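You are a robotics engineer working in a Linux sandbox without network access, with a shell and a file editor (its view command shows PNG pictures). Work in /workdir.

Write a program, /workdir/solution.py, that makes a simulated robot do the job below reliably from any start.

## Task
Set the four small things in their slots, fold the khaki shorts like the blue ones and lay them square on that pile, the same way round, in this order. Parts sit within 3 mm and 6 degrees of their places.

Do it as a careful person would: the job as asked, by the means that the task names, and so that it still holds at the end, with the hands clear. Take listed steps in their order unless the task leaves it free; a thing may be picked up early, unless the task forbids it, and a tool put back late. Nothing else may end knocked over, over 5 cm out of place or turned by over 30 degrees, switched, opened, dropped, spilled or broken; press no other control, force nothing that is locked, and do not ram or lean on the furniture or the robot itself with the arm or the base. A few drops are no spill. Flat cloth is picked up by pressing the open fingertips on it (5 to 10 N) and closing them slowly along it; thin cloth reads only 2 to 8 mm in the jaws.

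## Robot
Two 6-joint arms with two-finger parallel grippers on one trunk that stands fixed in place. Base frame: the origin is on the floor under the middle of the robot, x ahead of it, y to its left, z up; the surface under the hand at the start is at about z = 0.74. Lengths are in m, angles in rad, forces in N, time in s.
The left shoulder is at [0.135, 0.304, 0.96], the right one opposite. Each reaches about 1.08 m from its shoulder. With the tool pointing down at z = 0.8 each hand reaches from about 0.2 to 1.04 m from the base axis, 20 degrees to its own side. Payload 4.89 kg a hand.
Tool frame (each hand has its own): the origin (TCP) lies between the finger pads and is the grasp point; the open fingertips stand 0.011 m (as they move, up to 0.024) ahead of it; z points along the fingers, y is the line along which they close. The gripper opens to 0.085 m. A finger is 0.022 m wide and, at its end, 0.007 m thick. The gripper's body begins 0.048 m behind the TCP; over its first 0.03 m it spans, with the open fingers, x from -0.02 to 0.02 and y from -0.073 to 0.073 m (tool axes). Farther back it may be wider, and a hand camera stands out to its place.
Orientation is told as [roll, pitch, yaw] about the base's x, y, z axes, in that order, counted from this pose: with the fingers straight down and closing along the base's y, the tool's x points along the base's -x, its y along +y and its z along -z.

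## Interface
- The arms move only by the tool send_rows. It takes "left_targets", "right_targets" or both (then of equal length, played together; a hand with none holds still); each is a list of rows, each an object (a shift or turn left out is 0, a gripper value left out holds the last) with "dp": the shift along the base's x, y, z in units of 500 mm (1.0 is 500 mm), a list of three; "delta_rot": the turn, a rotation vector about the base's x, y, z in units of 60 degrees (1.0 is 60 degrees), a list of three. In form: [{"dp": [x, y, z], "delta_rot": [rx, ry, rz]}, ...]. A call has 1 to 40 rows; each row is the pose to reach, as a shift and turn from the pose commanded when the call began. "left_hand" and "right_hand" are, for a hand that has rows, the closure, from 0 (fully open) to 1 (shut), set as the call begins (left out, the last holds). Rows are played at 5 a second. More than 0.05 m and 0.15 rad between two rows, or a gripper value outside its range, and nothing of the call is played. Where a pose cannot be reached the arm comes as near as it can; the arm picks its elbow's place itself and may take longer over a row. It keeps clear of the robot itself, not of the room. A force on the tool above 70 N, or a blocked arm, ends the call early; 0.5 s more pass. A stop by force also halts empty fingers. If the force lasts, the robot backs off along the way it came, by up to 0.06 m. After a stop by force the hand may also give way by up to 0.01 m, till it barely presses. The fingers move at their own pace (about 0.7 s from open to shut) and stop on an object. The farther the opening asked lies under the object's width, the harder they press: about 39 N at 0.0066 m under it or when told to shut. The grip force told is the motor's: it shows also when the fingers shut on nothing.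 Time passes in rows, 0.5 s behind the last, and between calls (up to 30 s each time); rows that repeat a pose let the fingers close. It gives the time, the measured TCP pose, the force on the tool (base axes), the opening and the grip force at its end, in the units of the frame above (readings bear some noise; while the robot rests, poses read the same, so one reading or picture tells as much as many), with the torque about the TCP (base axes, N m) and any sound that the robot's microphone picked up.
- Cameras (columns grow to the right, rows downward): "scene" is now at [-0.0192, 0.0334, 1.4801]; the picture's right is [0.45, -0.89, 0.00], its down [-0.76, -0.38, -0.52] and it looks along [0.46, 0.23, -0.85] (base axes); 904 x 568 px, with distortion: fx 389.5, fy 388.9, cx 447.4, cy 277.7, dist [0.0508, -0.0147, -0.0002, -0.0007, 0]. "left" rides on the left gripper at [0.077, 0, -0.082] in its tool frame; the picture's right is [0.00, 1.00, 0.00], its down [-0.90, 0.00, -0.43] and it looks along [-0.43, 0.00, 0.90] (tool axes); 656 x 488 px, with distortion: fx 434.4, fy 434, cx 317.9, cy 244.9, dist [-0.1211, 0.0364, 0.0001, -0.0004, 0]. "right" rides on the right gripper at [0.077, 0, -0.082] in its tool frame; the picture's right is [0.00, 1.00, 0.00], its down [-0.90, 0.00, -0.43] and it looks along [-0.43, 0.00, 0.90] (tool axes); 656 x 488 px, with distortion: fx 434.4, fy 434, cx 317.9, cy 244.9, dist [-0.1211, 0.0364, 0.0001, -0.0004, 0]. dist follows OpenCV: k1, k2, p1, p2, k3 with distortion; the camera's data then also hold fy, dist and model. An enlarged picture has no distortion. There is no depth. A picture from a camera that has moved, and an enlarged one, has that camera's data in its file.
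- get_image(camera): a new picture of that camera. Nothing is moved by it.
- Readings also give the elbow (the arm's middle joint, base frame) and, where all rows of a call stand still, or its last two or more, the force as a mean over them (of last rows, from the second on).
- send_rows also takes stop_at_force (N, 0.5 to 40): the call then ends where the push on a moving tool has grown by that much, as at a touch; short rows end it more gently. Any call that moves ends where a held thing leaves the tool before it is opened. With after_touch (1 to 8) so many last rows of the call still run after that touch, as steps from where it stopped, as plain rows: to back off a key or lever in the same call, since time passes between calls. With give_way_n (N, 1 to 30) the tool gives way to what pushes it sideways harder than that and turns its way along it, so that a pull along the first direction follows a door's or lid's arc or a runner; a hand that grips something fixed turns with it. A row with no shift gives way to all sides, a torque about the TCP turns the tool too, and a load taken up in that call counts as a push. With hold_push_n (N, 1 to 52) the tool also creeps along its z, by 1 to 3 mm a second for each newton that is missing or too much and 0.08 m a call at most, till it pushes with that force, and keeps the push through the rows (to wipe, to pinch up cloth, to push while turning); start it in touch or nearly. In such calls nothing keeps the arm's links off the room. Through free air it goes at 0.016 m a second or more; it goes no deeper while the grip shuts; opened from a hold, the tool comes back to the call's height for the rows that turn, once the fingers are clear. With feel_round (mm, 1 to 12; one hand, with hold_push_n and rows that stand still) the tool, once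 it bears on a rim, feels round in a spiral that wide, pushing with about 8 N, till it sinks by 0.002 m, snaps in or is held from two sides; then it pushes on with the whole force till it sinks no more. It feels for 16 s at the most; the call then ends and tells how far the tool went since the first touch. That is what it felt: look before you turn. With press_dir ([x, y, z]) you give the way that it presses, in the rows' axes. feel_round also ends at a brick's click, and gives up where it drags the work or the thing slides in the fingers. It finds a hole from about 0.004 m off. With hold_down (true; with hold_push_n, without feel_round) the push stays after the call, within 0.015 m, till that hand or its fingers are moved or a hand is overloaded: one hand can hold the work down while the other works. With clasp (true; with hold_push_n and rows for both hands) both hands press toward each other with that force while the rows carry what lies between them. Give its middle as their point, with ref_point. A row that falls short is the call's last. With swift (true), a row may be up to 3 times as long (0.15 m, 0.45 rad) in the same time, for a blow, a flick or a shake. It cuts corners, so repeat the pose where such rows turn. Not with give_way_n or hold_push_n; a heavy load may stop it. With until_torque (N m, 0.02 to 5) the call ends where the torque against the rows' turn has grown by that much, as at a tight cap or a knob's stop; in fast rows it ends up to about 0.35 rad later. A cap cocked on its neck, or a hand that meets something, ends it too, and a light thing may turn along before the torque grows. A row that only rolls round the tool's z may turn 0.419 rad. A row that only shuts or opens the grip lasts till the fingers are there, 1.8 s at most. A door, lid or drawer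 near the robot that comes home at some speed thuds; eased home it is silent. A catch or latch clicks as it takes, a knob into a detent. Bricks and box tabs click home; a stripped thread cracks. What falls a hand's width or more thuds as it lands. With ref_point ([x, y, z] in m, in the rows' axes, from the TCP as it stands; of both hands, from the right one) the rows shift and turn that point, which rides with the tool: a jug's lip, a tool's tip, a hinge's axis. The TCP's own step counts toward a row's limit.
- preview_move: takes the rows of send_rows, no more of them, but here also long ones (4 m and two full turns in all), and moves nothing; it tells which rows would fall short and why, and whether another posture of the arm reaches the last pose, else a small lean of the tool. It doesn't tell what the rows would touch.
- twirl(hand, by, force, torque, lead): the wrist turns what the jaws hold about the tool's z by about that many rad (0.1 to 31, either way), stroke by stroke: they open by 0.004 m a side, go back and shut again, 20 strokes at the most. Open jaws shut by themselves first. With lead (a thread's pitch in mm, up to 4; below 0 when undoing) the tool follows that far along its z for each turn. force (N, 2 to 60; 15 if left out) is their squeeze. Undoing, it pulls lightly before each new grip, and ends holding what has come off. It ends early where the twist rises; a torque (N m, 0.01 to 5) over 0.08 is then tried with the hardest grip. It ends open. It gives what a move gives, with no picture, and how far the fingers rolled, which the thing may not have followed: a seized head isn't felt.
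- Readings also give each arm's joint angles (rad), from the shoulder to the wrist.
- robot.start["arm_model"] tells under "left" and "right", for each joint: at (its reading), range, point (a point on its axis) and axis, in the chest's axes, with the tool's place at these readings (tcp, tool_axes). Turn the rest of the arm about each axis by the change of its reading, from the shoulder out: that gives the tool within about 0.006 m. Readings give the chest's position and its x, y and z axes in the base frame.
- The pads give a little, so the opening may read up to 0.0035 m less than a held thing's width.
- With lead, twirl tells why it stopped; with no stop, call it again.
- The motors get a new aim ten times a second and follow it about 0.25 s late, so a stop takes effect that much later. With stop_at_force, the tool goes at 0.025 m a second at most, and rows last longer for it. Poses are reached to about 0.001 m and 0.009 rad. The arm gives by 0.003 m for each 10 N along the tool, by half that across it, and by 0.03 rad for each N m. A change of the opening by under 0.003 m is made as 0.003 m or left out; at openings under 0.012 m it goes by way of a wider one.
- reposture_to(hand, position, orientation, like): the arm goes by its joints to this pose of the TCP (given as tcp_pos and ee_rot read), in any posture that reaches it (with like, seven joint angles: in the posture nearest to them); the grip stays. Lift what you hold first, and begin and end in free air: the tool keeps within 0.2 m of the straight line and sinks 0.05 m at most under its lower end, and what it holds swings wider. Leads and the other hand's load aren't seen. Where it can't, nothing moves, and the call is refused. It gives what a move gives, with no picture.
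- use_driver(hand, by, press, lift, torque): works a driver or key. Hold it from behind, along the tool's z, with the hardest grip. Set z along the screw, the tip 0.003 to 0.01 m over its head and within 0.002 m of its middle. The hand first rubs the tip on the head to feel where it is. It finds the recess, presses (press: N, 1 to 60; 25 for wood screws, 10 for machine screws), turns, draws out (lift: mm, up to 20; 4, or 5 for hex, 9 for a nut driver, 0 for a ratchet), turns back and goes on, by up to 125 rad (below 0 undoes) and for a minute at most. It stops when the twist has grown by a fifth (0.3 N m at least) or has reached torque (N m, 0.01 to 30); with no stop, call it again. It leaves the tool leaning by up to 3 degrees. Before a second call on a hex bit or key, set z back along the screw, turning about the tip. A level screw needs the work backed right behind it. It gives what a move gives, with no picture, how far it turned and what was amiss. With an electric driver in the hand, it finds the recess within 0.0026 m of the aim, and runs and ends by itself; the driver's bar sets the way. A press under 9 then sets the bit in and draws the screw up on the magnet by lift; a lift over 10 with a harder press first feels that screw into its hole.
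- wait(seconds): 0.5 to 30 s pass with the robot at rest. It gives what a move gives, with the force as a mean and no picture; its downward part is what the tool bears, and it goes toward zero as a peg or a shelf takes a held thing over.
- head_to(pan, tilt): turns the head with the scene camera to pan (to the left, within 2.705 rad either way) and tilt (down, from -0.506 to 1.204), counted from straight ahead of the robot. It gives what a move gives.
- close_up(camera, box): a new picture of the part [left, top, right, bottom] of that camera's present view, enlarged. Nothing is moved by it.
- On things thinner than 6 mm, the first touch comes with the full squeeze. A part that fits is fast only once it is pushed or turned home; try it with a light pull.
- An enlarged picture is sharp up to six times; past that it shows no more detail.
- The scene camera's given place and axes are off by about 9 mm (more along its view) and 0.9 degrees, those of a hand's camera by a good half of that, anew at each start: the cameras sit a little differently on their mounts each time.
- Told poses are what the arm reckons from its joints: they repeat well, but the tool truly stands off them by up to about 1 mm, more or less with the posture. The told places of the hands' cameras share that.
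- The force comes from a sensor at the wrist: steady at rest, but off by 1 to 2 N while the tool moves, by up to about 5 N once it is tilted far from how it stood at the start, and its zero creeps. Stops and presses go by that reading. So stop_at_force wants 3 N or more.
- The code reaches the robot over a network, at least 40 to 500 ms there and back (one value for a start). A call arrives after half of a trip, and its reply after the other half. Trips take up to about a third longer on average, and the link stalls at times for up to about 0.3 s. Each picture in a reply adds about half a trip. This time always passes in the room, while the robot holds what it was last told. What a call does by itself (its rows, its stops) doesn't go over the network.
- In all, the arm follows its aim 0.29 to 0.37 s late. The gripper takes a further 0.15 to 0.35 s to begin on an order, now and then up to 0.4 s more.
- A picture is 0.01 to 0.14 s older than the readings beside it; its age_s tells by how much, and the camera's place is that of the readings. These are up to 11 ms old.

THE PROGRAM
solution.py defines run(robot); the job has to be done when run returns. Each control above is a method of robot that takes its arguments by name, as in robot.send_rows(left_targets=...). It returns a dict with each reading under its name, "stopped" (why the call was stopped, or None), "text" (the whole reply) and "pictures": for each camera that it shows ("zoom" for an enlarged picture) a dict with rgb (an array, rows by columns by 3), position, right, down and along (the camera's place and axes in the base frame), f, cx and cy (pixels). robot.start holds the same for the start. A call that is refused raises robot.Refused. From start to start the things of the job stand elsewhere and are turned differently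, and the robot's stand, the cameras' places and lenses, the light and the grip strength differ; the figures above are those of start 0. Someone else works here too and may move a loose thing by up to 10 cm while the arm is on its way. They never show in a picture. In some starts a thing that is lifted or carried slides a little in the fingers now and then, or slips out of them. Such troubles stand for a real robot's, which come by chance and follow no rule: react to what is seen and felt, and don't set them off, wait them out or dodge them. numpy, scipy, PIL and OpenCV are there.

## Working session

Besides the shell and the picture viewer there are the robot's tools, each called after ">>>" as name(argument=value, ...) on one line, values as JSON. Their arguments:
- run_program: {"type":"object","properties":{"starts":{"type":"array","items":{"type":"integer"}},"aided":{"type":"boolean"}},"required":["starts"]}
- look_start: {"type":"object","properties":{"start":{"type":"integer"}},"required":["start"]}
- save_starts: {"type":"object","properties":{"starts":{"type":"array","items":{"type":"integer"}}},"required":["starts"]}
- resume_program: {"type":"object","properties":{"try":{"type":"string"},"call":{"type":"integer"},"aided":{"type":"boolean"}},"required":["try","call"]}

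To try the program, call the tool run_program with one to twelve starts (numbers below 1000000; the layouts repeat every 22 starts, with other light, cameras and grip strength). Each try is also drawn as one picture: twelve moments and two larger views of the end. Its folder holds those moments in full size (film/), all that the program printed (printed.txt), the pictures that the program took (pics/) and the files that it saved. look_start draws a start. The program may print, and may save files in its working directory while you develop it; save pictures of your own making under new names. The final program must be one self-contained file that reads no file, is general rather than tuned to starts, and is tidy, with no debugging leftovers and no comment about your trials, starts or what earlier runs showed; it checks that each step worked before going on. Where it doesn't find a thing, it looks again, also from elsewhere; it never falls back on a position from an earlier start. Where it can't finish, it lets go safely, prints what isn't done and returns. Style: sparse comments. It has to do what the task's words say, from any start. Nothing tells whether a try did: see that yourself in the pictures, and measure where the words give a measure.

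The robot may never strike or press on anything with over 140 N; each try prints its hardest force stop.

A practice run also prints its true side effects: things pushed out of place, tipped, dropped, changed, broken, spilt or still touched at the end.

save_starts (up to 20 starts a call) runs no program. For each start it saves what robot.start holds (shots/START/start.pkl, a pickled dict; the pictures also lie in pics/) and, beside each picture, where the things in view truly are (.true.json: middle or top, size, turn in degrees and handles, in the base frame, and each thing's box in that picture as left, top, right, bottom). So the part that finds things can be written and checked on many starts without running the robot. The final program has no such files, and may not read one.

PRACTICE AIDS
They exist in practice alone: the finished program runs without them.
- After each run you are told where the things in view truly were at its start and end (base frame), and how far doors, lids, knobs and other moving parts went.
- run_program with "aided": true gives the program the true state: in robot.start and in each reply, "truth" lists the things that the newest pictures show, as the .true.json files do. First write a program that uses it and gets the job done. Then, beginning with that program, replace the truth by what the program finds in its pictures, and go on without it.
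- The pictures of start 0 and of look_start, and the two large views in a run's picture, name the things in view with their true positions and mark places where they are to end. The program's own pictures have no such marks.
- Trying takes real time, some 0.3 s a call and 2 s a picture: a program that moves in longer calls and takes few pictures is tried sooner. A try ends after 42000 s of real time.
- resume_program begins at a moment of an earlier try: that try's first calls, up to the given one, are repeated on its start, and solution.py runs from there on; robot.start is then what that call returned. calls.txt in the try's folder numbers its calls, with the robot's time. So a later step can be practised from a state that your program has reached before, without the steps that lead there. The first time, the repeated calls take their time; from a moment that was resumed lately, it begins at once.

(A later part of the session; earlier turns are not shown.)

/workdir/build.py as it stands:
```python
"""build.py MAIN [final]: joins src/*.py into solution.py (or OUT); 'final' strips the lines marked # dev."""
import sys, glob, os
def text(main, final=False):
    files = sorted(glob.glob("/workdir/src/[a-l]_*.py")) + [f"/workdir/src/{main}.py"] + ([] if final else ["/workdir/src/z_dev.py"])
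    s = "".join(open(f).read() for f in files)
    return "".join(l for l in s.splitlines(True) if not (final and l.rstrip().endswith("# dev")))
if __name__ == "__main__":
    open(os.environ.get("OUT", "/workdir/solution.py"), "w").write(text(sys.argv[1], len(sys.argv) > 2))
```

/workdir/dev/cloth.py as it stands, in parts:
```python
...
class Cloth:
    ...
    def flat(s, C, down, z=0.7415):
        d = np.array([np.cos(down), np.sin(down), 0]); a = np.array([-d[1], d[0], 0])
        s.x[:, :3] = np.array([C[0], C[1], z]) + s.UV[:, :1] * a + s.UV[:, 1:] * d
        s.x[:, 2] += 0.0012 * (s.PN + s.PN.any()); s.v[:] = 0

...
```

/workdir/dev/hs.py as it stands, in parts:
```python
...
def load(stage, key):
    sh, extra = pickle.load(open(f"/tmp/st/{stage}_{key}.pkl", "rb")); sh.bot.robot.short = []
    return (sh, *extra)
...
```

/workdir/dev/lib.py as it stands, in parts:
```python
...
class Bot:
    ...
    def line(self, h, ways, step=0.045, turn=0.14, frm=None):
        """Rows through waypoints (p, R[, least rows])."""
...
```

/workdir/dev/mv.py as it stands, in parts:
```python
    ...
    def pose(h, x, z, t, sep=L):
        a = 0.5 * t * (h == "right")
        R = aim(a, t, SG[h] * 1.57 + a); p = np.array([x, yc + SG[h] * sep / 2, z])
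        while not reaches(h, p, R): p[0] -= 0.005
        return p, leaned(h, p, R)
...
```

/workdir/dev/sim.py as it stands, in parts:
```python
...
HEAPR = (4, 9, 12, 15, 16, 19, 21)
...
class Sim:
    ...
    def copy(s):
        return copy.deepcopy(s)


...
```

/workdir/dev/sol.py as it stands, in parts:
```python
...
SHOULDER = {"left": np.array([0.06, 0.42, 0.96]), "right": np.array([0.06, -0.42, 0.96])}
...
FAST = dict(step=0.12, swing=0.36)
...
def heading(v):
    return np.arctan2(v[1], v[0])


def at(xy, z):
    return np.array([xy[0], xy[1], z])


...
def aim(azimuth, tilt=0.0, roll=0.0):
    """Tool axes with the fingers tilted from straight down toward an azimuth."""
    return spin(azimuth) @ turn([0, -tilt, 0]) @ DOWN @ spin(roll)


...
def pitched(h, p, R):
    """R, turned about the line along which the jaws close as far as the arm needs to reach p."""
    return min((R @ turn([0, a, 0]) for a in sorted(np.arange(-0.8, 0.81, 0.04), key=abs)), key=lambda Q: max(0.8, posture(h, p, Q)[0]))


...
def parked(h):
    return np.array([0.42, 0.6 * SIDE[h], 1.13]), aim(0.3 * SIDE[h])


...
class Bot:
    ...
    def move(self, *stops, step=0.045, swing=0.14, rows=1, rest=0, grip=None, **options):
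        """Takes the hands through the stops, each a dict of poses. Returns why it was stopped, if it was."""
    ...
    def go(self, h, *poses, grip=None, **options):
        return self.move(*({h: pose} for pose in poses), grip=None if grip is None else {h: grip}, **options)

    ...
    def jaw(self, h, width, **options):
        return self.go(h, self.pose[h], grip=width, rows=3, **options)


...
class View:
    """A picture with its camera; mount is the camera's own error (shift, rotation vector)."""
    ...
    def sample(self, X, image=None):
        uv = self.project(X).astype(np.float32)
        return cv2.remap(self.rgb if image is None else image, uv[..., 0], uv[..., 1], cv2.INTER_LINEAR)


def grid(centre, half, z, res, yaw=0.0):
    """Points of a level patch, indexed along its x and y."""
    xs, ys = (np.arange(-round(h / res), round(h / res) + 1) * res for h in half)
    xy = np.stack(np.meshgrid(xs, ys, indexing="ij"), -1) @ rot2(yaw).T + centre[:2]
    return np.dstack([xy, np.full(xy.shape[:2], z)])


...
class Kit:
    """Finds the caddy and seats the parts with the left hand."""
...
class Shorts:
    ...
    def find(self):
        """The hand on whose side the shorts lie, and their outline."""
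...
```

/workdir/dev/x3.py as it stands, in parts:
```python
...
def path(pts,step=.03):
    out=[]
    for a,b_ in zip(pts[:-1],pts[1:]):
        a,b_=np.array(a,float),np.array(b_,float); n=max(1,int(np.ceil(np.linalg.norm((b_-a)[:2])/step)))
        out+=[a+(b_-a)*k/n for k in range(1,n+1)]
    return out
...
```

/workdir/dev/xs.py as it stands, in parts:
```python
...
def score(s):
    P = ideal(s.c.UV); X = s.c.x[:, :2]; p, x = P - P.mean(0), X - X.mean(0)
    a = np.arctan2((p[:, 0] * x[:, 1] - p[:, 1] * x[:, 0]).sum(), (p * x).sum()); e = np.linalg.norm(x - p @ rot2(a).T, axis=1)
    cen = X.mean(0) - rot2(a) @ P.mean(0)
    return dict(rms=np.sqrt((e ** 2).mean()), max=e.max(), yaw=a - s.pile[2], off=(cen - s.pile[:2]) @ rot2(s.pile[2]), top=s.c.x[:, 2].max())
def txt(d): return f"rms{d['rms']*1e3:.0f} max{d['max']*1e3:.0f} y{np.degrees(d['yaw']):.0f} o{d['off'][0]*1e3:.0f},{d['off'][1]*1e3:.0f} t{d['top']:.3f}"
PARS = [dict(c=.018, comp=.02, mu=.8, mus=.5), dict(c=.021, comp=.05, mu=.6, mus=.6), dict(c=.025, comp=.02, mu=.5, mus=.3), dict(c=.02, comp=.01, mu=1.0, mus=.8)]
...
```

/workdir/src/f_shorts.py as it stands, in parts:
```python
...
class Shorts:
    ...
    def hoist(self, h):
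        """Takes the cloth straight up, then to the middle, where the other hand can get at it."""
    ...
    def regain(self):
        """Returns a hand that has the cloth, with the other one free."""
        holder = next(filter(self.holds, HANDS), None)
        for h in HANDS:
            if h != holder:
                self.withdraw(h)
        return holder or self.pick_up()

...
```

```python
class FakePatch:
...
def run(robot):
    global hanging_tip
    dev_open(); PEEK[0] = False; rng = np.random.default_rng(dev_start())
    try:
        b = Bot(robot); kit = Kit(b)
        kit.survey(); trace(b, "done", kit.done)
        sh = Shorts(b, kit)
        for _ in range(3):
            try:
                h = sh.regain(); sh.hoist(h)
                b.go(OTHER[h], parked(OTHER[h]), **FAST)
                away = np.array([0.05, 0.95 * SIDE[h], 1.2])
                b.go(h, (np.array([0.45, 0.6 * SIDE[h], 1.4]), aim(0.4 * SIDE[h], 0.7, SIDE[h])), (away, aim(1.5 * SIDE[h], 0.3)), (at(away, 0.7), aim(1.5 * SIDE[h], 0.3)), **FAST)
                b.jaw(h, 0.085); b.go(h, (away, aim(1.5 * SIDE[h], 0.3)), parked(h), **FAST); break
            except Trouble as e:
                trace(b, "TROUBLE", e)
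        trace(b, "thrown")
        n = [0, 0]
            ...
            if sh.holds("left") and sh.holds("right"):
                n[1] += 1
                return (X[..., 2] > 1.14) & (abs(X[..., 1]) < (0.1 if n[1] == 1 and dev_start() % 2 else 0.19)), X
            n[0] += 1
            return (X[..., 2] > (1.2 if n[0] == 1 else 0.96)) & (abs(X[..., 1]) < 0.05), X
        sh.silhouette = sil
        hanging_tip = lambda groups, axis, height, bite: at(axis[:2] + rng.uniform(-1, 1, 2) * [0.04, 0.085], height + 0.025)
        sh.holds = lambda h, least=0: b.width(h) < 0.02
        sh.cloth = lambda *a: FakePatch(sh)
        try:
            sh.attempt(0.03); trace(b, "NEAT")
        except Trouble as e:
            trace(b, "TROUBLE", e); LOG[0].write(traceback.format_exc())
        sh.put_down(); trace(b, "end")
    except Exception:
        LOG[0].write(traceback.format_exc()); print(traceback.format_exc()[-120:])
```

>>> run_program(starts=[154,155,156,157,158,159,160,161,164,166,168,169], aided=true)

```text
start 154: the program ran to its end; ended at 76 s after 36 calls; force stops 0; side effects: shorts on the floor; picture: runs/017_start154/film.png
truly, at the start (base frame, m): sorting magnet middle [0.279, -0.094, 0.757], turned -13.0 degrees; yellow chalk middle [0.361, 0.138, 0.761], turned 65.0 degrees; insulating tape middle [0.283, -0.015, 0.761], turned -90.0 degrees; rubbing stone middle [0.353, -0.047, 0.762], turned 94.0 degrees; khaki work shorts middle [0.359, 0.504, 0.775], its own corners (two of the hem, then the upper outer ends) [[0.407, 0.49, 0.741], [0.4, 0.611, 0.741], [0.291, 0.62, 0.744], [0.267, 0.472, 0.743]], the middle of its top edge [0.338, 0.576, 0.741], 17% lying open; slotted caddy middle [0.473, 0.03, 0.759], turned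 -90.0 degrees; small board middle [0.395, 0.03, 0.746], turned -90.0 degrees
truly, at the end (base frame, m): yellow chalk middle [0.361, 0.138, 0.761], turned 65.0 degrees
.ring[::3])
                                      ^^^^^^^^^^
AttributeError: 'FakePatch' object has no attribute 'ring'

start 155: the program ran to its end; ended at 62 s after 36 calls; force stops 0; side effects: shorts on the floor; picture: runs/017_start155/film.png
truly, at the start (base frame, m): sorting magnet middle [0.459, -0.03, 0.762], turned -78.0 degrees; yellow chalk middle [0.512, 0.16, 0.749], turned -175.0 degrees; insulating tape middle [0.387, -0.066, 0.761], turned 30.0 degrees; rubbing stone middle [0.396, 0.067, 0.762], turned 42.0 degrees; khaki work shorts middle [0.459, 0.504, 0.775], its own corners (two of the hem, then the upper outer ends) [[0.507, 0.49, 0.741], [0.5, 0.611, 0.741], [0.391, 0.62, 0.744], [0.367, 0.472, 0.743]], the middle of its top edge [0.438, 0.576, 0.741], 17% lying open; slotted caddy middle [0.573, 0.03, 0.759], turned -90.0 degrees; small board middle [0.495, 0.03, 0.746], turned -90.0 degrees
truly, at the end (base frame, m): yellow chalk middle [0.512, 0.16, 0.749], turned -175.0 degrees; rubbing stone middle [0.396, 0.067, 0.762], turned 42.0 degrees; khaki work shorts middle [0.102, 0.909, 0.025], its own corners (two of the hem, then the upper outer ends) [[0.1, 0.907, 0.001], [0.052, 1.034, 0.002], [0.095, 0.897, 0.012], [0.247, 0.879, 0.002]], the middle of its top edge [0.13, 0.773, 0.003], 21% lying open
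.ring[::3])
                                      ^^^^^^^^^^
AttributeError: 'FakePatch' object has no attribute 'ring'

start 156: the program ran to its end; ended at 62 s after 37 calls; force stops 0; side effects: shorts on the floor; picture: runs/017_start156/film.png
truly, at the start (base frame, m): sorting magnet middle [0.358, 0.008, 0.758], turned 102.0 degrees; yellow chalk middle [0.337, 0.255, 0.757], turned 130.0 degrees; insulating tape middle [0.25, 0.029, 0.759], turned 82.0 degrees; rubbing stone middle [0.291, 0.135, 0.762], turned -146.0 degrees; khaki work shorts middle [0.359, 0.604, 0.775], its own corners (two of the hem, then the upper outer ends) [[0.407, 0.59, 0.741], [0.4, 0.711, 0.741], [0.291, 0.72, 0.744], [0.267, 0.572, 0.743]], the middle of its top edge [0.338, 0.676, 0.741], 17% lying open; slotted caddy middle [0.473, 0.13, 0.759], turned -90.0 degrees; small board middle [0.395, 0.13, 0.746], turned -90.0 degrees
truly, at the end (base frame, m): yellow chalk middle [0.337, 0.255, 0.757], turned 130.0 degrees; rubbing stone middle [0.291, 0.135, 0.762], turned -146.0 degrees; khaki work shorts middle [-0.005, 0.974, 0.029], its own corners (two of the hem, then the upper outer ends) [[-0.028, 1.035, 0.001], [0.055, 1.069, 0.004], [-0.095, 1.028, 0.003], [0.024, 0.882, 0.001]], the middle of its top edge [-0.116, 0.869, 0.004], 20% lying open
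.ring[::3])
                                      ^^^^^^^^^^
AttributeError: 'FakePatch' object has no attribute 'ring'

start 157: the program ran to its end; ended at 72 s after 37 calls; force stops 0; side effects: shorts on the floor; picture: runs/017_start157/film.png
truly, at the start (base frame, m): sorting magnet middle [0.41, 0.152, 0.762], turned 125.0 degrees; yellow chalk middle [0.422, 0.277, 0.761], turned 52.0 degrees; insulating tape middle [0.325, 0.076, 0.761], turned -66.0 degrees; rubbing stone middle [0.322, 0.254, 0.762], turned 99.0 degrees; khaki work shorts middle [0.409, 0.654, 0.775], its own corners (two of the hem, then the upper outer ends) [[0.457, 0.64, 0.741], [0.45, 0.761, 0.741], [0.341, 0.77, 0.744], [0.317, 0.622, 0.743]], the middle of its top edge [0.388, 0.726, 0.741], 17% lying open; slotted caddy middle [0.523, 0.18, 0.759], turned -90.0 degrees; small board middle [0.445, 0.18, 0.746], turned -90.0 degrees
truly, at the end (base frame, m): sorting magnet middle [0.41, 0.152, 0.762], turned 125.0 degrees; yellow chalk middle [0.422, 0.277, 0.761], turned 52.0 degrees; rubbing stone middle [0.322, 0.254, 0.762], turned 99.0 degrees
.ring[::3])
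                                      ^^^^^^^^^^
AttributeError: 'FakePatch' object has no attribute 'ring'

start 158: the program ran to its end; ended at 71 s after 39 calls; force stops 0; side effects: shorts on the floor; picture: runs/017_start158/film.png
truly, at the start (base frame, m): sorting magnet middle [0.652, 0.243, 0.758], turned -126.0 degrees; yellow chalk middle [0.624, 0.159, 0.749], turned 99.0 degrees; insulating tape middle [0.683, 0.085, 0.761], turned -90.0 degrees; rubbing stone middle [0.753, 0.25, 0.759], turned 154.0 degrees; khaki work shorts middle [0.789, -0.128, 0.775], its own corners (two of the hem, then the upper outer ends) [[0.78, -0.177, 0.741], [0.901, -0.158, 0.741], [0.899, -0.049, 0.744], [0.749, -0.039, 0.743]], the middle of its top edge [0.859, -0.1, 0.741], 18% lying open; small board middle [0.795, 0.13, 0.746], turned -90.0 degrees
truly, at the end (base frame, m): sorting magnet middle [0.652, 0.243, 0.758], turned -126.0 degrees; yellow chalk middle [0.624, 0.159, 0.749], turned 99.0 degrees; insulating tape middle [0.683, 0.085, 0.761], turned -90.0 degrees; rubbing stone middle [0.753, 0.25, 0.759], turned 154.0 degrees; khaki work shorts middle [0.057, -0.954, 0.027], its own corners (two of the hem, then the upper outer ends) [[0.073, -0.912, 0.001], [0.051, -1.155, 0.017], [0.134, -1.086, 0.002], [0.011, -0.977, 0.001]], the middle of its top edge [-0.013, -1.016, 0.015], 21% lying open
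.ring[::3])
                                      ^^^^^^^^^^
AttributeError: 'FakePatch' object has no attribute 'ring'

start 159: the program ran to its end; ended at 66 s after 36 calls; force stops 0; side effects: shorts on the floor; picture: runs/017_start159/film.png
truly, at the start (base frame, m): sorting magnet middle [0.626, -0.039, 0.757], turned 54.0 degrees; yellow chalk middle [0.726, 0.145, 0.761], turned -99.0 degrees; insulating tape middle [0.633, 0.035, 0.761], turned -90.0 degrees; rubbing stone middle [0.611, 0.13, 0.762], turned -24.0 degrees; khaki work shorts middle [0.709, 0.554, 0.775], its own corners (two of the hem, then the upper outer ends) [[0.757, 0.54, 0.741], [0.749, 0.661, 0.741], [0.641, 0.671, 0.744], [0.617, 0.522, 0.743]], the middle of its top edge [0.687, 0.626, 0.741], 17% lying open; small board middle [0.745, 0.08, 0.746], turned -90.0 degrees
truly, at the end (base frame, m): sorting magnet middle [0.626, -0.039, 0.757], turned 54.0 degrees; yellow chalk middle [0.726, 0.145, 0.761], turned -99.0 degrees; insulating tape middle [0.633, 0.035, 0.761], turned -90.0 degrees; rubbing stone middle [0.611, 0.13, 0.762], turned -24.0 degrees; khaki work shorts middle [0.047, 0.973, 0.027], its own corners (two of the hem, then the upper outer ends) [[0.078, 1.083, 0.002], [-0.061, 1.05, 0.002], [0.013, 0.851, 0.003], [0.066, 0.93, 0.001]], the middle of its top edge [-0.009, 0.908, 0.001], 23% lying open
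.ring[::3])
                                      ^^^^^^^^^^
AttributeError: 'FakePatch' object has no attribute 'ring'

start 160: the program ran to its end; ended at 70 s after 37 calls; force stops 0; side effects: shorts on the floor; picture: runs/017_start160/film.png
truly, at the start (base frame, m): sorting magnet middle [0.404, 0.103, 0.762], turned -172.0 degrees; yellow chalk middle [0.443, 0.2, 0.758], turned 84.0 degrees; insulating tape middle [0.397, -0.02, 0.761], turned -170.0 degrees; rubbing stone middle [0.373, 0.161, 0.762], turned 154.0 degrees; khaki work shorts middle [0.461, 0.596, 0.775], its own corners (two of the hem, then the upper outer ends) [[0.413, 0.61, 0.741], [0.42, 0.489, 0.741], [0.529, 0.48, 0.744], [0.553, 0.628, 0.743]], the middle of its top edge [0.482, 0.524, 0.741], 17% lying open; small board middle [0.495, 0.08, 0.746], turned -90.0 degrees; slotted caddy middle [0.573, 0.08, 0.759], turned -90.0 degrees
truly, at the end (base frame, m): sorting magnet middle [0.404, 0.103, 0.762], turned -172.0 degrees; yellow chalk middle [0.443, 0.2, 0.758], turned 84.0 degrees; rubbing stone middle [0.373, 0.161, 0.762], turned 154.0 degrees
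.ring[::3])
                                      ^^^^^^^^^^
AttributeError: 'FakePatch' object has no attribute 'ring'

start 161: the program ran to its end; ended at 74 s after 37 calls; force stops 0; side effects: shorts on the floor; picture: runs/017_start161/film.png
truly, at the start (base frame, m): sorting magnet middle [0.326, 0.054, 0.762], turned 11.0 degrees; yellow chalk middle [0.428, 0.104, 0.761], turned -73.0 degrees; insulating tape middle [0.322, -0.014, 0.761], turned -107.0 degrees; rubbing stone middle [0.309, 0.162, 0.762], turned -3.0 degrees; khaki work shorts middle [0.409, 0.554, 0.775], its own corners (two of the hem, then the upper outer ends) [[0.457, 0.54, 0.741], [0.45, 0.661, 0.741], [0.341, 0.67, 0.744], [0.317, 0.522, 0.743]], the middle of its top edge [0.388, 0.626, 0.741], 17% lying open; slotted caddy middle [0.523, 0.08, 0.759], turned -90.0 degrees; small board middle [0.445, 0.08, 0.746], turned -90.0 degrees
truly, at the end (base frame, m): yellow chalk middle [0.428, 0.104, 0.761], turned -73.0 degrees; rubbing stone middle [0.309, 0.162, 0.762], turned -3.0 degrees; khaki work shorts middle [0.003, 0.96, 0.027], its own corners (two of the hem, then the upper outer ends) [[-0.068, 1.034, 0.002], [0.037, 1.062, 0.034], [-0.054, 0.975, 0.003], [0.075, 0.933, 0.002]], the middle of its top edge [-0.058, 0.86, 0.001], 18% lying open
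.ring[::3])
                                      ^^^^^^^^^^
AttributeError: 'FakePatch' object has no attribute 'ring'

start 164: the program ran to its end; ended at 71 s after 37 calls; force stops 0; side effects: shorts on the floor; picture: runs/017_start164/film.png
truly, at the start (base frame, m): sorting magnet middle [0.467, 0.021, 0.762], turned -177.0 degrees; yellow chalk middle [0.459, 0.18, 0.761], turned -98.0 degrees; insulating tape middle [0.427, 0.093, 0.761], turned -18.0 degrees; rubbing stone middle [0.364, 0.267, 0.752], turned -180.0 degrees; khaki work shorts middle [0.459, 0.604, 0.775], its own corners (two of the hem, then the upper outer ends) [[0.507, 0.59, 0.741], [0.5, 0.711, 0.741], [0.391, 0.72, 0.744], [0.367, 0.572, 0.743]], the middle of its top edge [0.438, 0.676, 0.741], 17% lying open; slotted caddy middle [0.573, 0.13, 0.759], turned -90.0 degrees; small board middle [0.495, 0.13, 0.746], turned -90.0 degrees
truly, at the end (base frame, m): yellow chalk middle [0.459, 0.18, 0.761], turned -98.0 degrees; rubbing stone middle [0.364, 0.267, 0.752], turned -180.0 degrees; khaki work shorts middle [0.049, 0.938, 0.028], its own corners (two of the hem, then the upper outer ends) [[0.012, 0.953, 0.002], [0.04, 1.054, 0.001], [0.029, 0.935, 0.009], [0.167, 0.92, 0.002]], the middle of its top edge [0.054, 0.81, 0.004], 18% lying open
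.ring[::3])
                                      ^^^^^^^^^^
AttributeError: 'FakePatch' object has no attribute 'ring'

start 166: the program ran to its end; ended at 81 s after 39 calls; force stops 0; side effects: shorts on the floor; picture: runs/017_start166/film.png
truly, at the start (base frame, m): sorting magnet middle [0.796, -0.01, 0.762], turned -12.0 degrees; yellow chalk middle [0.826, 0.063, 0.761], turned 72.0 degrees; insulating tape middle [0.712, 0.004, 0.761], turned -136.0 degrees; rubbing stone middle [0.705, 0.133, 0.762], turned 133.0 degrees; khaki work shorts middle [0.782, -0.186, 0.775], its own corners (two of the hem, then the upper outer ends) [[0.768, -0.234, 0.741], [0.89, -0.225, 0.741], [0.898, -0.117, 0.744], [0.749, -0.094, 0.743]], the middle of its top edge [0.853, -0.164, 0.741], 17% lying open
truly, at the end (base frame, m): sorting magnet middle [0.796, -0.01, 0.762], turned -12.0 degrees; yellow chalk middle [0.826, 0.063, 0.761], turned 72.0 degrees; insulating tape middle [0.712, 0.004, 0.761], turned -136.0 degrees; rubbing stone middle [0.705, 0.133, 0.762], turned 133.0 degrees; khaki work shorts middle [0.067, -0.922, 0.023], its own corners (two of the hem, then the upper outer ends) [[0.072, -0.857, 0.002], [0.074, -1.144, 0.002], [0.086, -1.074, 0.006], [0.076, -0.928, 0.001]], the middle of its top edge [-0.03, -0.946, 0.006], 24% lying open
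.ring[::3])
                                      ^^^^^^^^^^
AttributeError: 'FakePatch' object has no attribute 'ring'

start 168: the program ran to its end; ended at 71 s after 37 calls; force stops 0; side effects: shorts on the floor; picture: runs/017_start168/film.png
truly, at the start (base frame, m): sorting magnet middle [0.447, 0.353, 0.757], turned -14.0 degrees; yellow chalk middle [0.393, 0.252, 0.761], turned 15.0 degrees; insulating tape middle [0.444, 0.134, 0.761], turned -164.0 degrees; rubbing stone middle [0.361, 0.353, 0.759], turned -137.0 degrees; khaki work shorts middle [0.459, 0.704, 0.775], its own corners (two of the hem, then the upper outer ends) [[0.507, 0.69, 0.741], [0.5, 0.811, 0.741], [0.391, 0.82, 0.744], [0.367, 0.672, 0.743]], the middle of its top edge [0.438, 0.776, 0.741], 17% lying open; small board middle [0.495, 0.23, 0.746], turned -90.0 degrees; slotted caddy middle [0.573, 0.23, 0.759], turned -90.0 degrees
truly, at the end (base frame, m): sorting magnet middle [0.447, 0.353, 0.757], turned -14.0 degrees; yellow chalk middle [0.393, 0.252, 0.761], turned 15.0 degrees; rubbing stone middle [0.361, 0.353, 0.759], turned -137.0 degrees; khaki work shorts middle [0.053, 0.96, 0.028], its own corners (two of the hem, then the upper outer ends) [[0.045, 0.997, 0.002], [0.095, 1.044, 0.051], [0.051, 0.959, 0.005], [0.158, 0.893, 0.002]], the middle of its top edge [0.006, 0.839, 0.003], 19% lying open
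.ring[::3])
                                      ^^^^^^^^^^
AttributeError: 'FakePatch' object has no attribute 'ring'

start 169: the program ran to its end; ended at 78 s after 39 calls; force stops 0; side effects: shorts on the floor; picture: runs/017_start169/film.png
truly, at the start (base frame, m): sorting magnet middle [0.755, 0.127, 0.762], turned -84.0 degrees; yellow chalk middle [0.809, 0.13, 0.761], turned -98.0 degrees; insulating tape middle [0.709, 0.031, 0.761], turned -36.0 degrees; rubbing stone middle [0.667, 0.145, 0.752], turned -85.0 degrees; khaki work shorts middle [0.798, -0.177, 0.775], its own corners (two of the hem, then the upper outer ends) [[0.783, -0.225, 0.741], [0.905, -0.221, 0.741], [0.917, -0.113, 0.744], [0.77, -0.084, 0.743]], the middle of its top edge [0.871, -0.158, 0.741], 17% lying open; small board middle [0.845, 0.08, 0.746], turned -90.0 degrees; slotted caddy middle [0.923, 0.08, 0.759], turned -90.0 degrees
truly, at the end (base frame, m): sorting magnet middle [0.755, 0.127, 0.762], turned -84.0 degrees; yellow chalk middle [0.809, 0.13, 0.761], turned -98.0 degrees; insulating tape middle [0.709, 0.031, 0.761], turned -36.0 degrees; rubbing stone middle [0.667, 0.145, 0.752], turned -85.0 degrees; khaki work shorts middle [0.046, -0.947, 0.024], its own corners (two of the hem, then the upper outer ends) [[-0.015, -0.925, 0.001], [0.062, -1.142, 0.001], [0.109, -1.06, 0.003], [0.024, -0.997, 0.001]], the middle of its top edge [-0.057, -0.99, 0.007], 25% lying open
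.ring[::3])
                                      ^^^^^^^^^^
AttributeError: 'FakePatch' object has no attribute 'ring'
```

```bash
cd /workdir && python3 - <<'E'
p="src/m_ghost.py"; s=open(p).read()
s=s.replace('''        sh.cloth = lambda *a: FakePatch(sh)
''','''        sh.cloth = lambda *a: FakePatch(sh)
        def pick():
            b.go(h, (at(heap, 0.84), pitched(h, at(heap, 0.81), aim(heading(heap - SHOULDER[h][:2])))), **FAST); b.jaw(h, 0); return h
        sh.pick_up = pick
''').replace("h = sh.regain(); sh.hoist(h)","h = sh.regain(); heap = b.pose[h][0][:2]; sh.hoist(h)")
open(p,"w").write(s)
E
cat > dev/smoke.py <<'E'
"""smoke.py MAIN layout [final]: runs a main on the surrogate with the small parts stubbed"""
import sys, os, importlib, subprocess
os.environ["OMP_NUM_THREADS"] = os.environ["OPENBLAS_NUM_THREADS"] = "1"
main, layout = sys.argv[1], int(sys.argv[2]); d = f"/tmp/smoke/x_start{154+layout}"; os.makedirs(d, exist_ok=True)
subprocess.run(f"OUT={d}/smk.py python3 build.py {main} {' '.join(sys.argv[3:4])}", shell=True, cwd="/workdir"); os.chdir(d); sys.path[:0] = [d, "/workdir/dev"]
import numpy as np, smk
from sim import Sim, HEAPR, sheet
from xs import PARS, score, txt
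s = Sim(layout, 0, **PARS[1], res=(10, 12, 7)); bx, by = s.board
s.c.flat((bx - .15, by + .45), 0); s.c.v[:] = 0; s.calm = 40
def survey(k):
    k.caddy = np.array([bx + .078, by, 0]); k.edge = -.272; k.bot.move({h: smk.parked(h) for h in smk.HANDS}, **smk.FAST)
smk.Kit.survey = survey; smk.Kit.seat_all = lambda k: k.done.update(smk.PARTS); smk.Kit.verify = lambda k: None
smk.run(s); print(layout, round(s.t), txt(score(s)), len(s.short), s.short[:6])
if os.path.exists("log.txt"): print("".join(l[:110].split("| L")[0] + ("" if l.startswith("[") else "\n") for l in open("log.txt")))
E
(python3 dev/smoke.py m_ghost 15 & python3 dev/smoke.py m_ghost 0; wait) 2>&1 | cut -c1-1800
```

```text
15 210 rms177 max500 y158 o-784,-243 t-10.064 0 []
[1.9|0] done set() [4.0|0] found left [0.9163, 0.555] 0.1735 [0.9163, 0.555] [8.5|0] touch left [9.8|2] pinch left [16.5|9] hoisted left [27.2|19] thrown [38.2|19] hoisted left [43.0|19] tip right [0.7341, 0.0346, 1.245] 1.22 [46.5|19] took right 1.57 [52.8|19] swapped right [57.4|20] tip left [0.7328, 0.0454, 1.005] 0.98 [60.8|20] took left 1.57 [64.7|20] spread 0.6369 0.195 -0.0025 0.4075 [76.3|20] tip right [0.712, -0.0603, 1.005] 0.98 [79.8|20] took right 1.57 [83.6|20] spread 0.6379 0.375 -0.0025 0.4075 [97.4|20] laid 0.711 0.42 [99.4|20] waistband [0.716, 0.615] [0.726, 0.245] 0.003 0.07 [103.5|21] touch left [104.8|21] pinch left [108.8|21] halved [113.5|21] doubled [0.709, 0.405] [0.714, 0.22] [0.721, 0.43] [0.726, 0.245] [119.5|21] touch right [120.8|21] pinch right [125.4|21] touch left [126.8|21] pinch left [134.6|21] hanging 0.1651 [138.7|21] over site [0.686, -0.065] 0.0 [142.9|21] legs 0.2256 [155.5|22] pile [0.9416, 0.9338, -0.3132] 0.002 0.0707 True [158.6|22] pack [0.822, -0.215, 0.0] 0.003 [0.0, 0.0] 0.0 0.0 0.07 True [166.6|22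] touch right [168.1|22] pinch right [172.6|22] touch left [174.1|22] pinch left [179.3|22] pack up 0.258 [187.6|22] landed [200.4|22] drawn [0.8716, 1.0935] -0.0008 [205.2|22] pack [0.9416, 0.9338, -0.3132] 0.003 [0.0, 0.0] 0.0 0.0 0.07 True [205.2|22] edges [0.0, 0.0, 0.0, 0.0] [0.0, 0.0, 0.0] [205.2|22] NEAT [209.7|22] end 
0 159 rms151 max330 y102 o8,391 t-9.609 0 []
[1.9|0] done set() [3.4|0] found left [0.4384, 0.4746] 0.1437 [0.4384, 0.4746] [7.7|0] touch left [9.0|2] pinch left [15.7|10] hoisted left [26.4|20] thrown [37.0|20] hoisted left [41.6|20] tip right [0.6417, 0.0171, 1.245] 1.22 [45.1|21] took right 1.57 [51.4|21] swapped right [56.0|21] tip left [0.6113, -0.0411, 1.005] 0.98 [59.4|21] took left 1.57 [63.3|21] spread 0.6366 0.375 -0.0025 0.4075 [77.4|21] laid 0.54 0.44 [79.7|21] waistband [0.545, 0.635] [0.555, 0.265] 0.003 0.07 [83.8|21] touch left [85.1|21] pinch left [89.0|21] halved [94.0|21] doubled [0.538, 0.425] [0.543, 0.24] [0.55, 0.45] [0.555, 0.265] [99.8|21] touch right [101.2|22] pinch right [105.8|22] touch left [107.1|22] pinch left [115.1|22] hanging 0.1619 [119.3|22] over site [0.71, 0.405] -0.785 [123.8|22] legs 0.33 [135.9|22] pile [0.4401, 0.8839, 0.0527] 0.002 0.0707 True [138.3|22] pack [0.7002, 0.2028, -0.785] 0.003 [0.0, 0.0] 0.0 0.0 0.07 True [143.1|22] touch left [144.6|22] pinch left [150.7|23] drawn [0.3176, 1.0079] -0.0003 [155.1|23] pack [0.4401, 0.8839, 0.0527] 0.003 [0.0, 0.0] 0.0 0.0 0.07 True [155.1|23] edges [0.0, 0.0, 0.0, 0.0] [0.0, 0.0, 0.0] [155.1|23] NEAT [158.8|23] end 
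```

```bash
cd /workdir && python3 build.py m_ghost
```

```text
(no output)
```

>>> run_program(starts=[154,155,156,157,158,159,166,168,169], aided=true)

```text
start 154: the program ran to its end; ended at 240 s after 108 calls; force stops 0; side effects: shorts on the floor; picture: runs/018_start154/film.png
truly, at the start (base frame, m): sorting magnet middle [0.279, -0.094, 0.757], turned -13.0 degrees; yellow chalk middle [0.361, 0.138, 0.761], turned 65.0 degrees; insulating tape middle [0.283, -0.015, 0.761], turned -90.0 degrees; rubbing stone middle [0.353, -0.047, 0.762], turned 94.0 degrees; khaki work shorts middle [0.359, 0.504, 0.775], its own corners (two of the hem, then the upper outer ends) [[0.407, 0.49, 0.741], [0.4, 0.611, 0.741], [0.291, 0.62, 0.744], [0.267, 0.472, 0.743]], the middle of its top edge [0.338, 0.576, 0.741], 17% lying open; slotted caddy middle [0.473, 0.03, 0.759], turned -90.0 degrees; small board middle [0.395, 0.03, 0.746], turned -90.0 degrees
truly, at the end (base frame, m):

start 155: the program ran to its end; ended at 224 s after 125 calls; force stops 0; side effects: shorts on the floor; picture: runs/018_start155/film.png
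truly, at the start (base frame, m): sorting magnet middle [0.459, -0.03, 0.762], turned -78.0 degrees; yellow chalk middle [0.512, 0.16, 0.749], turned -175.0 degrees; insulating tape middle [0.387, -0.066, 0.761], turned 30.0 degrees; rubbing stone middle [0.396, 0.067, 0.762], turned 42.0 degrees; khaki work shorts middle [0.459, 0.504, 0.775], its own corners (two of the hem, then the upper outer ends) [[0.507, 0.49, 0.741], [0.5, 0.611, 0.741], [0.391, 0.62, 0.744], [0.367, 0.472, 0.743]], the middle of its top edge [0.438, 0.576, 0.741], 17% lying open; slotted caddy middle [0.573, 0.03, 0.759], turned -90.0 degrees; small board middle [0.495, 0.03, 0.746], turned -90.0 degrees
truly, at the end (base frame, m):

start 156: the program ran to its end; ended at 209 s after 111 calls; force stops 0; side effects: shorts on the floor; picture: runs/018_start156/film.png
truly, at the start (base frame, m): sorting magnet middle [0.358, 0.008, 0.758], turned 102.0 degrees; yellow chalk middle [0.337, 0.255, 0.757], turned 130.0 degrees; insulating tape middle [0.25, 0.029, 0.759], turned 82.0 degrees; rubbing stone middle [0.291, 0.135, 0.762], turned -146.0 degrees; khaki work shorts middle [0.359, 0.604, 0.775], its own corners (two of the hem, then the upper outer ends) [[0.407, 0.59, 0.741], [0.4, 0.711, 0.741], [0.291, 0.72, 0.744], [0.267, 0.572, 0.743]], the middle of its top edge [0.338, 0.676, 0.741], 17% lying open; slotted caddy middle [0.473, 0.13, 0.759], turned -90.0 degrees; small board middle [0.395, 0.13, 0.746], turned -90.0 degrees
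truly, at the end (base frame, m):

start 157: the program ran to its end; ended at 257 s after 126 calls; force stops 0; side effects: shorts on the floor; picture: runs/018_start157/film.png
truly, at the start (base frame, m): sorting magnet middle [0.41, 0.152, 0.762], turned 125.0 degrees; yellow chalk middle [0.422, 0.277, 0.761], turned 52.0 degrees; insulating tape middle [0.325, 0.076, 0.761], turned -66.0 degrees; rubbing stone middle [0.322, 0.254, 0.762], turned 99.0 degrees; khaki work shorts middle [0.409, 0.654, 0.775], its own corners (two of the hem, then the upper outer ends) [[0.457, 0.64, 0.741], [0.45, 0.761, 0.741], [0.341, 0.77, 0.744], [0.317, 0.622, 0.743]], the middle of its top edge [0.388, 0.726, 0.741], 17% lying open; slotted caddy middle [0.523, 0.18, 0.759], turned -90.0 degrees; small board middle [0.445, 0.18, 0.746], turned -90.0 degrees
truly, at the end (base frame, m): sorting magnet middle [0.41, 0.152, 0.762], turned 125.0 degrees; yellow chalk middle [0.422, 0.277, 0.761], turned 52.0 degrees; insulating tape middle [0.325, 0.076, 0.761], turned -66.0 degrees

start 158: the program ran to its end; ended at 231 s after 111 calls; force stops 0; side effects: shorts on the floor; picture: runs/018_start158/film.png
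truly, at the start (base frame, m): sorting magnet middle [0.652, 0.243, 0.758], turned -126.0 degrees; yellow chalk middle [0.624, 0.159, 0.749], turned 99.0 degrees; insulating tape middle [0.683, 0.085, 0.761], turned -90.0 degrees; rubbing stone middle [0.753, 0.25, 0.759], turned 154.0 degrees; khaki work shorts middle [0.789, -0.128, 0.775], its own corners (two of the hem, then the upper outer ends) [[0.78, -0.177, 0.741], [0.901, -0.158, 0.741], [0.899, -0.049, 0.744], [0.749, -0.039, 0.743]], the middle of its top edge [0.859, -0.1, 0.741], 18% lying open; small board middle [0.795, 0.13, 0.746], turned -90.0 degrees
truly, at the end (base frame, m): sorting magnet middle [0.646, 0.243, 0.756], turned -128.0 degrees; yellow chalk middle [0.624, 0.159, 0.749], turned 99.0 degrees; insulating tape middle [0.683, 0.085, 0.761], turned -90.0 degrees; rubbing stone middle [0.753, 0.251, 0.759], turned 154.0 degrees; khaki work shorts middle [0.036, -0.982, 0.029], its own corners (two of the hem, then the upper outer ends) [[0.059, -1.006, 0.001], [0.044, -1.159, 0.015], [0.128, -1.076, 0.005], [-0.021, -1.026, 0.001]], the middle of its top edge [-0.057, -1.028, 0.008], 18% lying open

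start 159: the program ran to its end; ended at 171 s after 97 calls; force stops 0; side effects: shorts on the floor; picture: runs/018_start159/film.png
truly, at the start (base frame, m): sorting magnet middle [0.626, -0.039, 0.757], turned 54.0 degrees; yellow chalk middle [0.726, 0.145, 0.761], turned -99.0 degrees; insulating tape middle [0.633, 0.035, 0.761], turned -90.0 degrees; rubbing stone middle [0.611, 0.13, 0.762], turned -24.0 degrees; khaki work shorts middle [0.709, 0.554, 0.775], its own corners (two of the hem, then the upper outer ends) [[0.757, 0.54, 0.741], [0.749, 0.661, 0.741], [0.641, 0.671, 0.744], [0.617, 0.522, 0.743]], the middle of its top edge [0.687, 0.626, 0.741], 17% lying open; small board middle [0.745, 0.08, 0.746], turned -90.0 degrees
truly, at the end (base frame, m): sorting magnet middle [0.626, -0.039, 0.757], turned 54.0 degrees; yellow chalk middle [0.726, 0.145, 0.761], turned -99.0 degrees; insulating tape middle [0.633, 0.035, 0.761], turned -90.0 degrees; rubbing stone middle [0.611, 0.13, 0.762], turned -24.0 degrees; khaki work shorts middle [0.093, 0.947, 0.024], its own corners (two of the hem, then the upper outer ends) [[0.095, 1.035, 0.002], [-0.035, 1.01, 0.001], [0.156, 0.778, 0.003], [0.176, 0.901, 0.002]], the middle of its top edge [0.067, 0.876, 0.002], 25% lying open

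start 166: the program ran to its end; ended at 239 s after 111 calls; force stops 0; side effects: shorts on the floor; picture: runs/018_start166/film.png
truly, at the start (base frame, m): sorting magnet middle [0.796, -0.01, 0.762], turned -12.0 degrees; yellow chalk middle [0.826, 0.063, 0.761], turned 72.0 degrees; insulating tape middle [0.712, 0.004, 0.761], turned -136.0 degrees; rubbing stone middle [0.705, 0.133, 0.762], turned 133.0 degrees; khaki work shorts middle [0.782, -0.186, 0.775], its own corners (two of the hem, then the upper outer ends) [[0.768, -0.234, 0.741], [0.89, -0.225, 0.741], [0.898, -0.117, 0.744], [0.749, -0.094, 0.743]], the middle of its top edge [0.853, -0.164, 0.741], 17% lying open
truly, at the end (base frame, m): sorting magnet middle [0.796, -0.01, 0.762], turned -12.0 degrees; yellow chalk middle [0.826, 0.063, 0.761], turned 72.0 degrees; insulating tape middle [0.712, 0.004, 0.761], turned -136.0 degrees; rubbing stone middle [0.705, 0.133, 0.762], turned 133.0 degrees; khaki work shorts middle [0.08, -0.92, 0.023], its own corners (two of the hem, then the upper outer ends) [[0.113, -0.846, 0.002], [0.043, -1.139, 0.002], [0.051, -1.088, 0.004], [0.108, -0.912, 0.001]], the middle of its top edge [-0.005, -0.94, 0.005], 23% lying open

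start 168: the program ran to its end; ended at 215 s after 110 calls; force stops 0; side effects: shorts on the floor; picture: runs/018_start168/film.png
truly, at the start (base frame, m): sorting magnet middle [0.447, 0.353, 0.757], turned -14.0 degrees; yellow chalk middle [0.393, 0.252, 0.761], turned 15.0 degrees; insulating tape middle [0.444, 0.134, 0.761], turned -164.0 degrees; rubbing stone middle [0.361, 0.353, 0.759], turned -137.0 degrees; khaki work shorts middle [0.459, 0.704, 0.775], its own corners (two of the hem, then the upper outer ends) [[0.507, 0.69, 0.741], [0.5, 0.811, 0.741], [0.391, 0.82, 0.744], [0.367, 0.672, 0.743]], the middle of its top edge [0.438, 0.776, 0.741], 17% lying open; small board middle [0.495, 0.23, 0.746], turned -90.0 degrees; slotted caddy middle [0.573, 0.23, 0.759], turned -90.0 degrees
truly, at the end (base frame, m): yellow chalk middle [0.393, 0.252, 0.761], turned 15.0 degrees; insulating tape middle [0.444, 0.134, 0.761], turned -164.0 degrees

start 169: the program ran to its end; ended at 262 s after 128 calls; force stops 0; side effects: shorts on the floor; picture: runs/018_start169/film.png
truly, at the start (base frame, m): sorting magnet middle [0.755, 0.127, 0.762], turned -84.0 degrees; yellow chalk middle [0.809, 0.13, 0.761], turned -98.0 degrees; insulating tape middle [0.709, 0.031, 0.761], turned -36.0 degrees; rubbing stone middle [0.667, 0.145, 0.752], turned -85.0 degrees; khaki work shorts middle [0.798, -0.177, 0.775], its own corners (two of the hem, then the upper outer ends) [[0.783, -0.225, 0.741], [0.905, -0.221, 0.741], [0.917, -0.113, 0.744], [0.77, -0.084, 0.743]], the middle of its top edge [0.871, -0.158, 0.741], 17% lying open; small board middle [0.845, 0.08, 0.746], turned -90.0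 degrees; slotted caddy middle [0.923, 0.08, 0.759], turned -90.0 degrees
truly, at the end (base frame, m): sorting magnet middle [0.755, 0.127, 0.762], turned -84.0 degrees; yellow chalk middle [0.809, 0.13, 0.761], turned -98.0 degrees; insulating tape middle [0.709, 0.031, 0.761], turned -36.0 degrees; rubbing stone middle [0.667, 0.145, 0.752], turned -85.0 degrees; khaki work shorts middle [0.066, -0.925, 0.022], its own corners (two of the hem, then the upper outer ends) [[0.076, -0.841, 0.001], [0.063, -1.159, 0.015], [0.077, -1.103, 0.003], [0.092, -0.915, 0.001]], the middle of its top edge [-0.004, -0.962, 0.006], 24% lying open
```

```bash
cd /workdir; for d in runs/018_*; do echo "== $d $(grep -c NEAT $d/log.txt)"; awk '/ASTRAY|SHORT|STOPPED|TROUBLE/{print prev " >> " substr($0,1,330)} !/ASTRAY|SHORT|STOPPED|TROUBLE/{prev=$2}' $d/log.txt | sed 's/\[[-0-9. ,]*\] 0\.0[0-9]* R/R/; s/ \[[-0-9. ,]*\] 0\.0[0-9]* *$//' | cut -c1-330; done; grep -h took runs/018_*/log.txt | awk '{print $4}' | sort | uniq -c
```

```text
== runs/018_start154 1
== runs/018_start155 1
touch >> [144.7|1145] STOPPED stopped in row 1 (left hand): the held thing left the tool; the commanded pose is now the measured one | L [0.578, 0.637, 0.764] R [0.45, -0.059, 1.05] [1.6, -1.0, -0.3] 0.0596 stopped in row 1 (left hand): the held thing left the tool; the commanded pose is now the 
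== runs/018_start156 1
over >> [164.2|1145] ASTRAY 12 19 0.018 arm would meet the other arm; short by 0.021 m and 0.0 rad) left joints allow a turn about the tool's z of: [0.349, -5.76] right joints allow a turn about the tool's z of: [2.793, -3.142] chest positi | L [0.68, 0.405, 1.111] R [0.559, 0.304, 1.089]
== runs/018_start157 1
pinch >> [246.4|1557] TROUBLE the cloth isn't in the fingers | L [0.514, 0.142, 0.996] R [0.512, -0.232, 0.76]
== runs/018_start158 1
pinch >> [220.7|1417] TROUBLE the cloth isn't in the fingers | L [0.648, 0.092, 0.995] R [0.648, -0.279, 0.759]
== runs/018_start159 1
pinch >> [160.8|1327] STOPPED stopped in row 3 (left hand): the held thing left the tool; the commanded pose is now the measured one | L [0.685, 0.669, 0.812] R [0.45, -0.011, 1.049] [2.5, 1.0, -2.0] 0.0603 stopped in row 3 (left hand): the held thing left the tool; the commanded pose is now the 
pinch >> [160.8|1327] TROUBLE stopped in row 3 (left hand): the held thing left the tool; the commanded pose is now the measured one | L [0.685, 0.669, 0.812] R [0.45, -0.011, 1.049] [2.5, 1.0, -2.0] 0.0603 stopped in row 3 (left hand): the held thing left the tool; the commanded pose is now the 
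== runs/018_start166 1
pinch >> [228.2|1499] TROUBLE the cloth isn't in the fingers | L [0.698, 0.042, 0.996] R [0.697, -0.328, 0.76]
== runs/018_start168 1
pinch >> [204.3|1357] TROUBLE the cloth isn't in the fingers | L [0.514, 0.193, 0.996] R [0.512, -0.177, 0.758]
== runs/018_start169 1
pinch >> [249.7|1646] TROUBLE the cloth isn't in the fingers | L [0.698, 0.043, 0.996] R [0.697, -0.33, 0.76]
     22 1.57
```

```bash
cd /workdir && grep -h "pinch right" runs/018_start16[69]/log.txt runs/018_start157/log.txt | cut -c1-200; grep -B1 "pinch right" runs/015_start169/log.txt | cut -c1-200; python3 dev/lg.py 018 154,156 touch | cut -c1-1500; python3 - <<'E'
import sys; sys.path.insert(0,"dev")
import json,cv2,numpy as np
from pk import find
import sol
f,p=find("018","169","pack:-1:0"); print(f)
d=json.load(open(f.replace(".png",".json"))); print(d.keys())
d["rgb"]=cv2.imread(f); v=sol.View(d,np.array(p["mount"]))
X=sol.grid(np.array([.8,-.2]),(.25,.25),.74,.001); im=v.sample(X)[::-1,::-1].copy()
for k in range(-4,1): 
    c=int((.05-k*.1)*1000); cv2.line(im,(c,0),(c,15),(0,255,255),1); cv2.putText(im,f"{k*.1:.1f}",(c-15,30),0,.4,(0,255,255))
cv2.imwrite("pics/m.png",im)
E
```

```text
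[171.0|1319] pinch right | L [0.724, 0.508, 0.997] [-0.1, -0.4, 0.9] 0.0852 R [0.726, 0.246, 0.765] [-1.8, -1.7, 9.0] 0.0 
[228.2|1499] pinch right | L [0.698, 0.042, 0.996] [-0.4, -0.3, 1.6] 0.0848 R [0.697, -0.328, 0.76] [-1.2, -4.8, 9.2] 0.0312 
[195.4|1454] pinch right | L [0.723, 0.508, 0.997] [-0.8, 0.7, 0.2] 0.0852 R [0.727, 0.247, 0.765] [-3.0, -1.7, 10.5] 0.0 
[249.7|1646] pinch right | L [0.698, 0.043, 0.996] [-0.6, 0.1, 0.6] 0.0852 R [0.697, -0.33, 0.76] [-5.2, -9.2, 11.1] 0.03 
[193.1|1373] pinch right | L [0.489, 0.662, 0.996] [0.1, -0.4, 0.1] 0.0851 R [0.492, 0.403, 0.765] [-1.3, -3.2, 10.1] 0.0 
[246.4|1557] pinch right | L [0.514, 0.142, 0.996] [-0.4, -0.5, 0.0] 0.0851 R [0.512, -0.232, 0.76] [-0.8, -12.9, 11.2] 0.0244 
[257.6|3697] touch right | L [0.71, 0.577, 0.996] [-0.4, 0.1, 0.6] 0.0849 R [0.723, 0.299, 0.768] [-1.1, 0.1, 1.8] 0.0483 stopped in row 1 (right hand): the force on the tool changed by as much as was
[261.1|3830] pinch right | L [0.71, 0.577, 0.996] [-0.8, 0.1, 0.4] 0.0849 R [0.724, 0.299, 0.769] [-1.1, -0.3, 7.5] 0.0099 
--
[310.2|5037] touch right | L [0.718, 0.09, 1.0] [0.1, -0.1, 0.3] 0.0852 R [0.693, -0.275, 0.764] [-0.8, -0.5, 1.4] 0.0603 stopped in row 1 (right hand): the force on the tool changed by as much as was
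[313.1|5144] pinch right | L [0.718, 0.09, 1.0] [-0.1, 0.3, 0.6] 0.0852 R [0.694, -0.274, 0.767] [-0.3, 1.8, 6.8] 0.0036 
== 154 layout 0
36 done 0; 37 found left [.356,.518] .035 [.356,.518]; 44 grabbed left w3.5/85.1; 52 hoisted left; 68 thrown ; 82 hoisted left; 88 tip right [.641,.017,1.245] 1.22; 95 took right 1.57 w0.0/0.0; 103 swapped right; 109 tip left [.611,-.041,1.005] 0.98; 116 took left 1.57 w0.0/0.0; 120 spread .636 0.375 -.002 .407; 136 laid 0.54 .440; 138 waistband [0.545,.635] [0.555,.265] 0.003 0.07; 146 pinch left w0.0/60.5; 150 halved  w0.0/60.5; 156 doubled [0.538,.425] [0.543,.240] [0.55,.450] [0.555,.265]; 166 pinch right w85.1/0.0; 175 pinch left w0.0/0.0; 184 hanging 0.163 w0.0/0.0; 188 over site [.709,.405] -0.785; 193 legs 0.33 w0.0/0.0; 209 pile [.439,.886,.039] 0.003 .069 True; 212 pack [.699,.203,-0.785] 0.003 [0.0,0.0] 0.0 0.0 0.07 True w85.1/85.1; 221 pinch left w0.0/85.1; 229 drawn [.318,1.0122] -.000 w0.0/85.1; 234 pack [.439,.886,.039] 0.003 [0.0,0.0] 0.0 0.0 0.07 True w85.1/85.1; 234 edges [0.0,0.0,0.0,0.0] [0.0,0.0,0.0]; 234 NEAT ; 240 end 
== 156 layout 2
29 done 0; 31 found left [.359,.619] 0.036 [.359,.619]; 38 grabbed left w3.6/85.2; 46 hoisted left; 58 thrown ; 72 hoisted left; 76 tip right [.606,-.094,1.245] 1.22; 81 took right 1.57 w0.0/0.0; 89 swapped right; 93 tip left [.602,-.062,1.005] 0.98; 98 took left 1.57 w0.0/0.0; 101 spread .638 0.375 -.002 .407; 118 laid .515 .540; 120 waistband [.520,.735] [.530,.365] 0.003 0.07; 125 pinch left w0.0/59.6; 129 halved  w0.0/59.6; 135 doubled [.513,.525] [.518,.340] [.525,.550] [.530,.365]; 143 pinch right w85.2/0.0; 149 pinch left w0.0/0.0; 157 hanging .161 w0.0/0.0; 161 over site [.710,.505] -0.785; 164 ASTRAY 12 19 0.018 arm would meet the other arm; short by 0.021 m and 0.0 rad) left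 joints allow a turn about the tool's z of: [0.349,-5.76] right joints allow a turn about the tool's z of: [2.793,-3.142] chest positi; 167 legs 0.33 w0.0/0.0; 183 pile [.455,1.0009,6.2392] .002 .069 True; 185 pack [.700,.303,-0.785] 0.003 [0.0,0.0] 0.0 0.0 0.07 True w85.2/85.2; 193 pinch left w0.0/85.2; 200 drawn [.345,1.1362] -.000 w0.0/85.2; 205 pack [.455,1.0009,-0.044] 0.003 [0.0,0.0] 0.0 0.0 0.07 True w85.2/85.2; 205 edges [0.0,0.0,0.0,0.0] [0.0,0.0,0.0]; 205 NEAT ; 209 end 
/workdir/runs/018_start169/pics/147_left.png
dict_keys(['position', 'right', 'down', 'along', 'f', 'cx', 'cy', 'fy', 'dist', 'model', 'age_s'])
```

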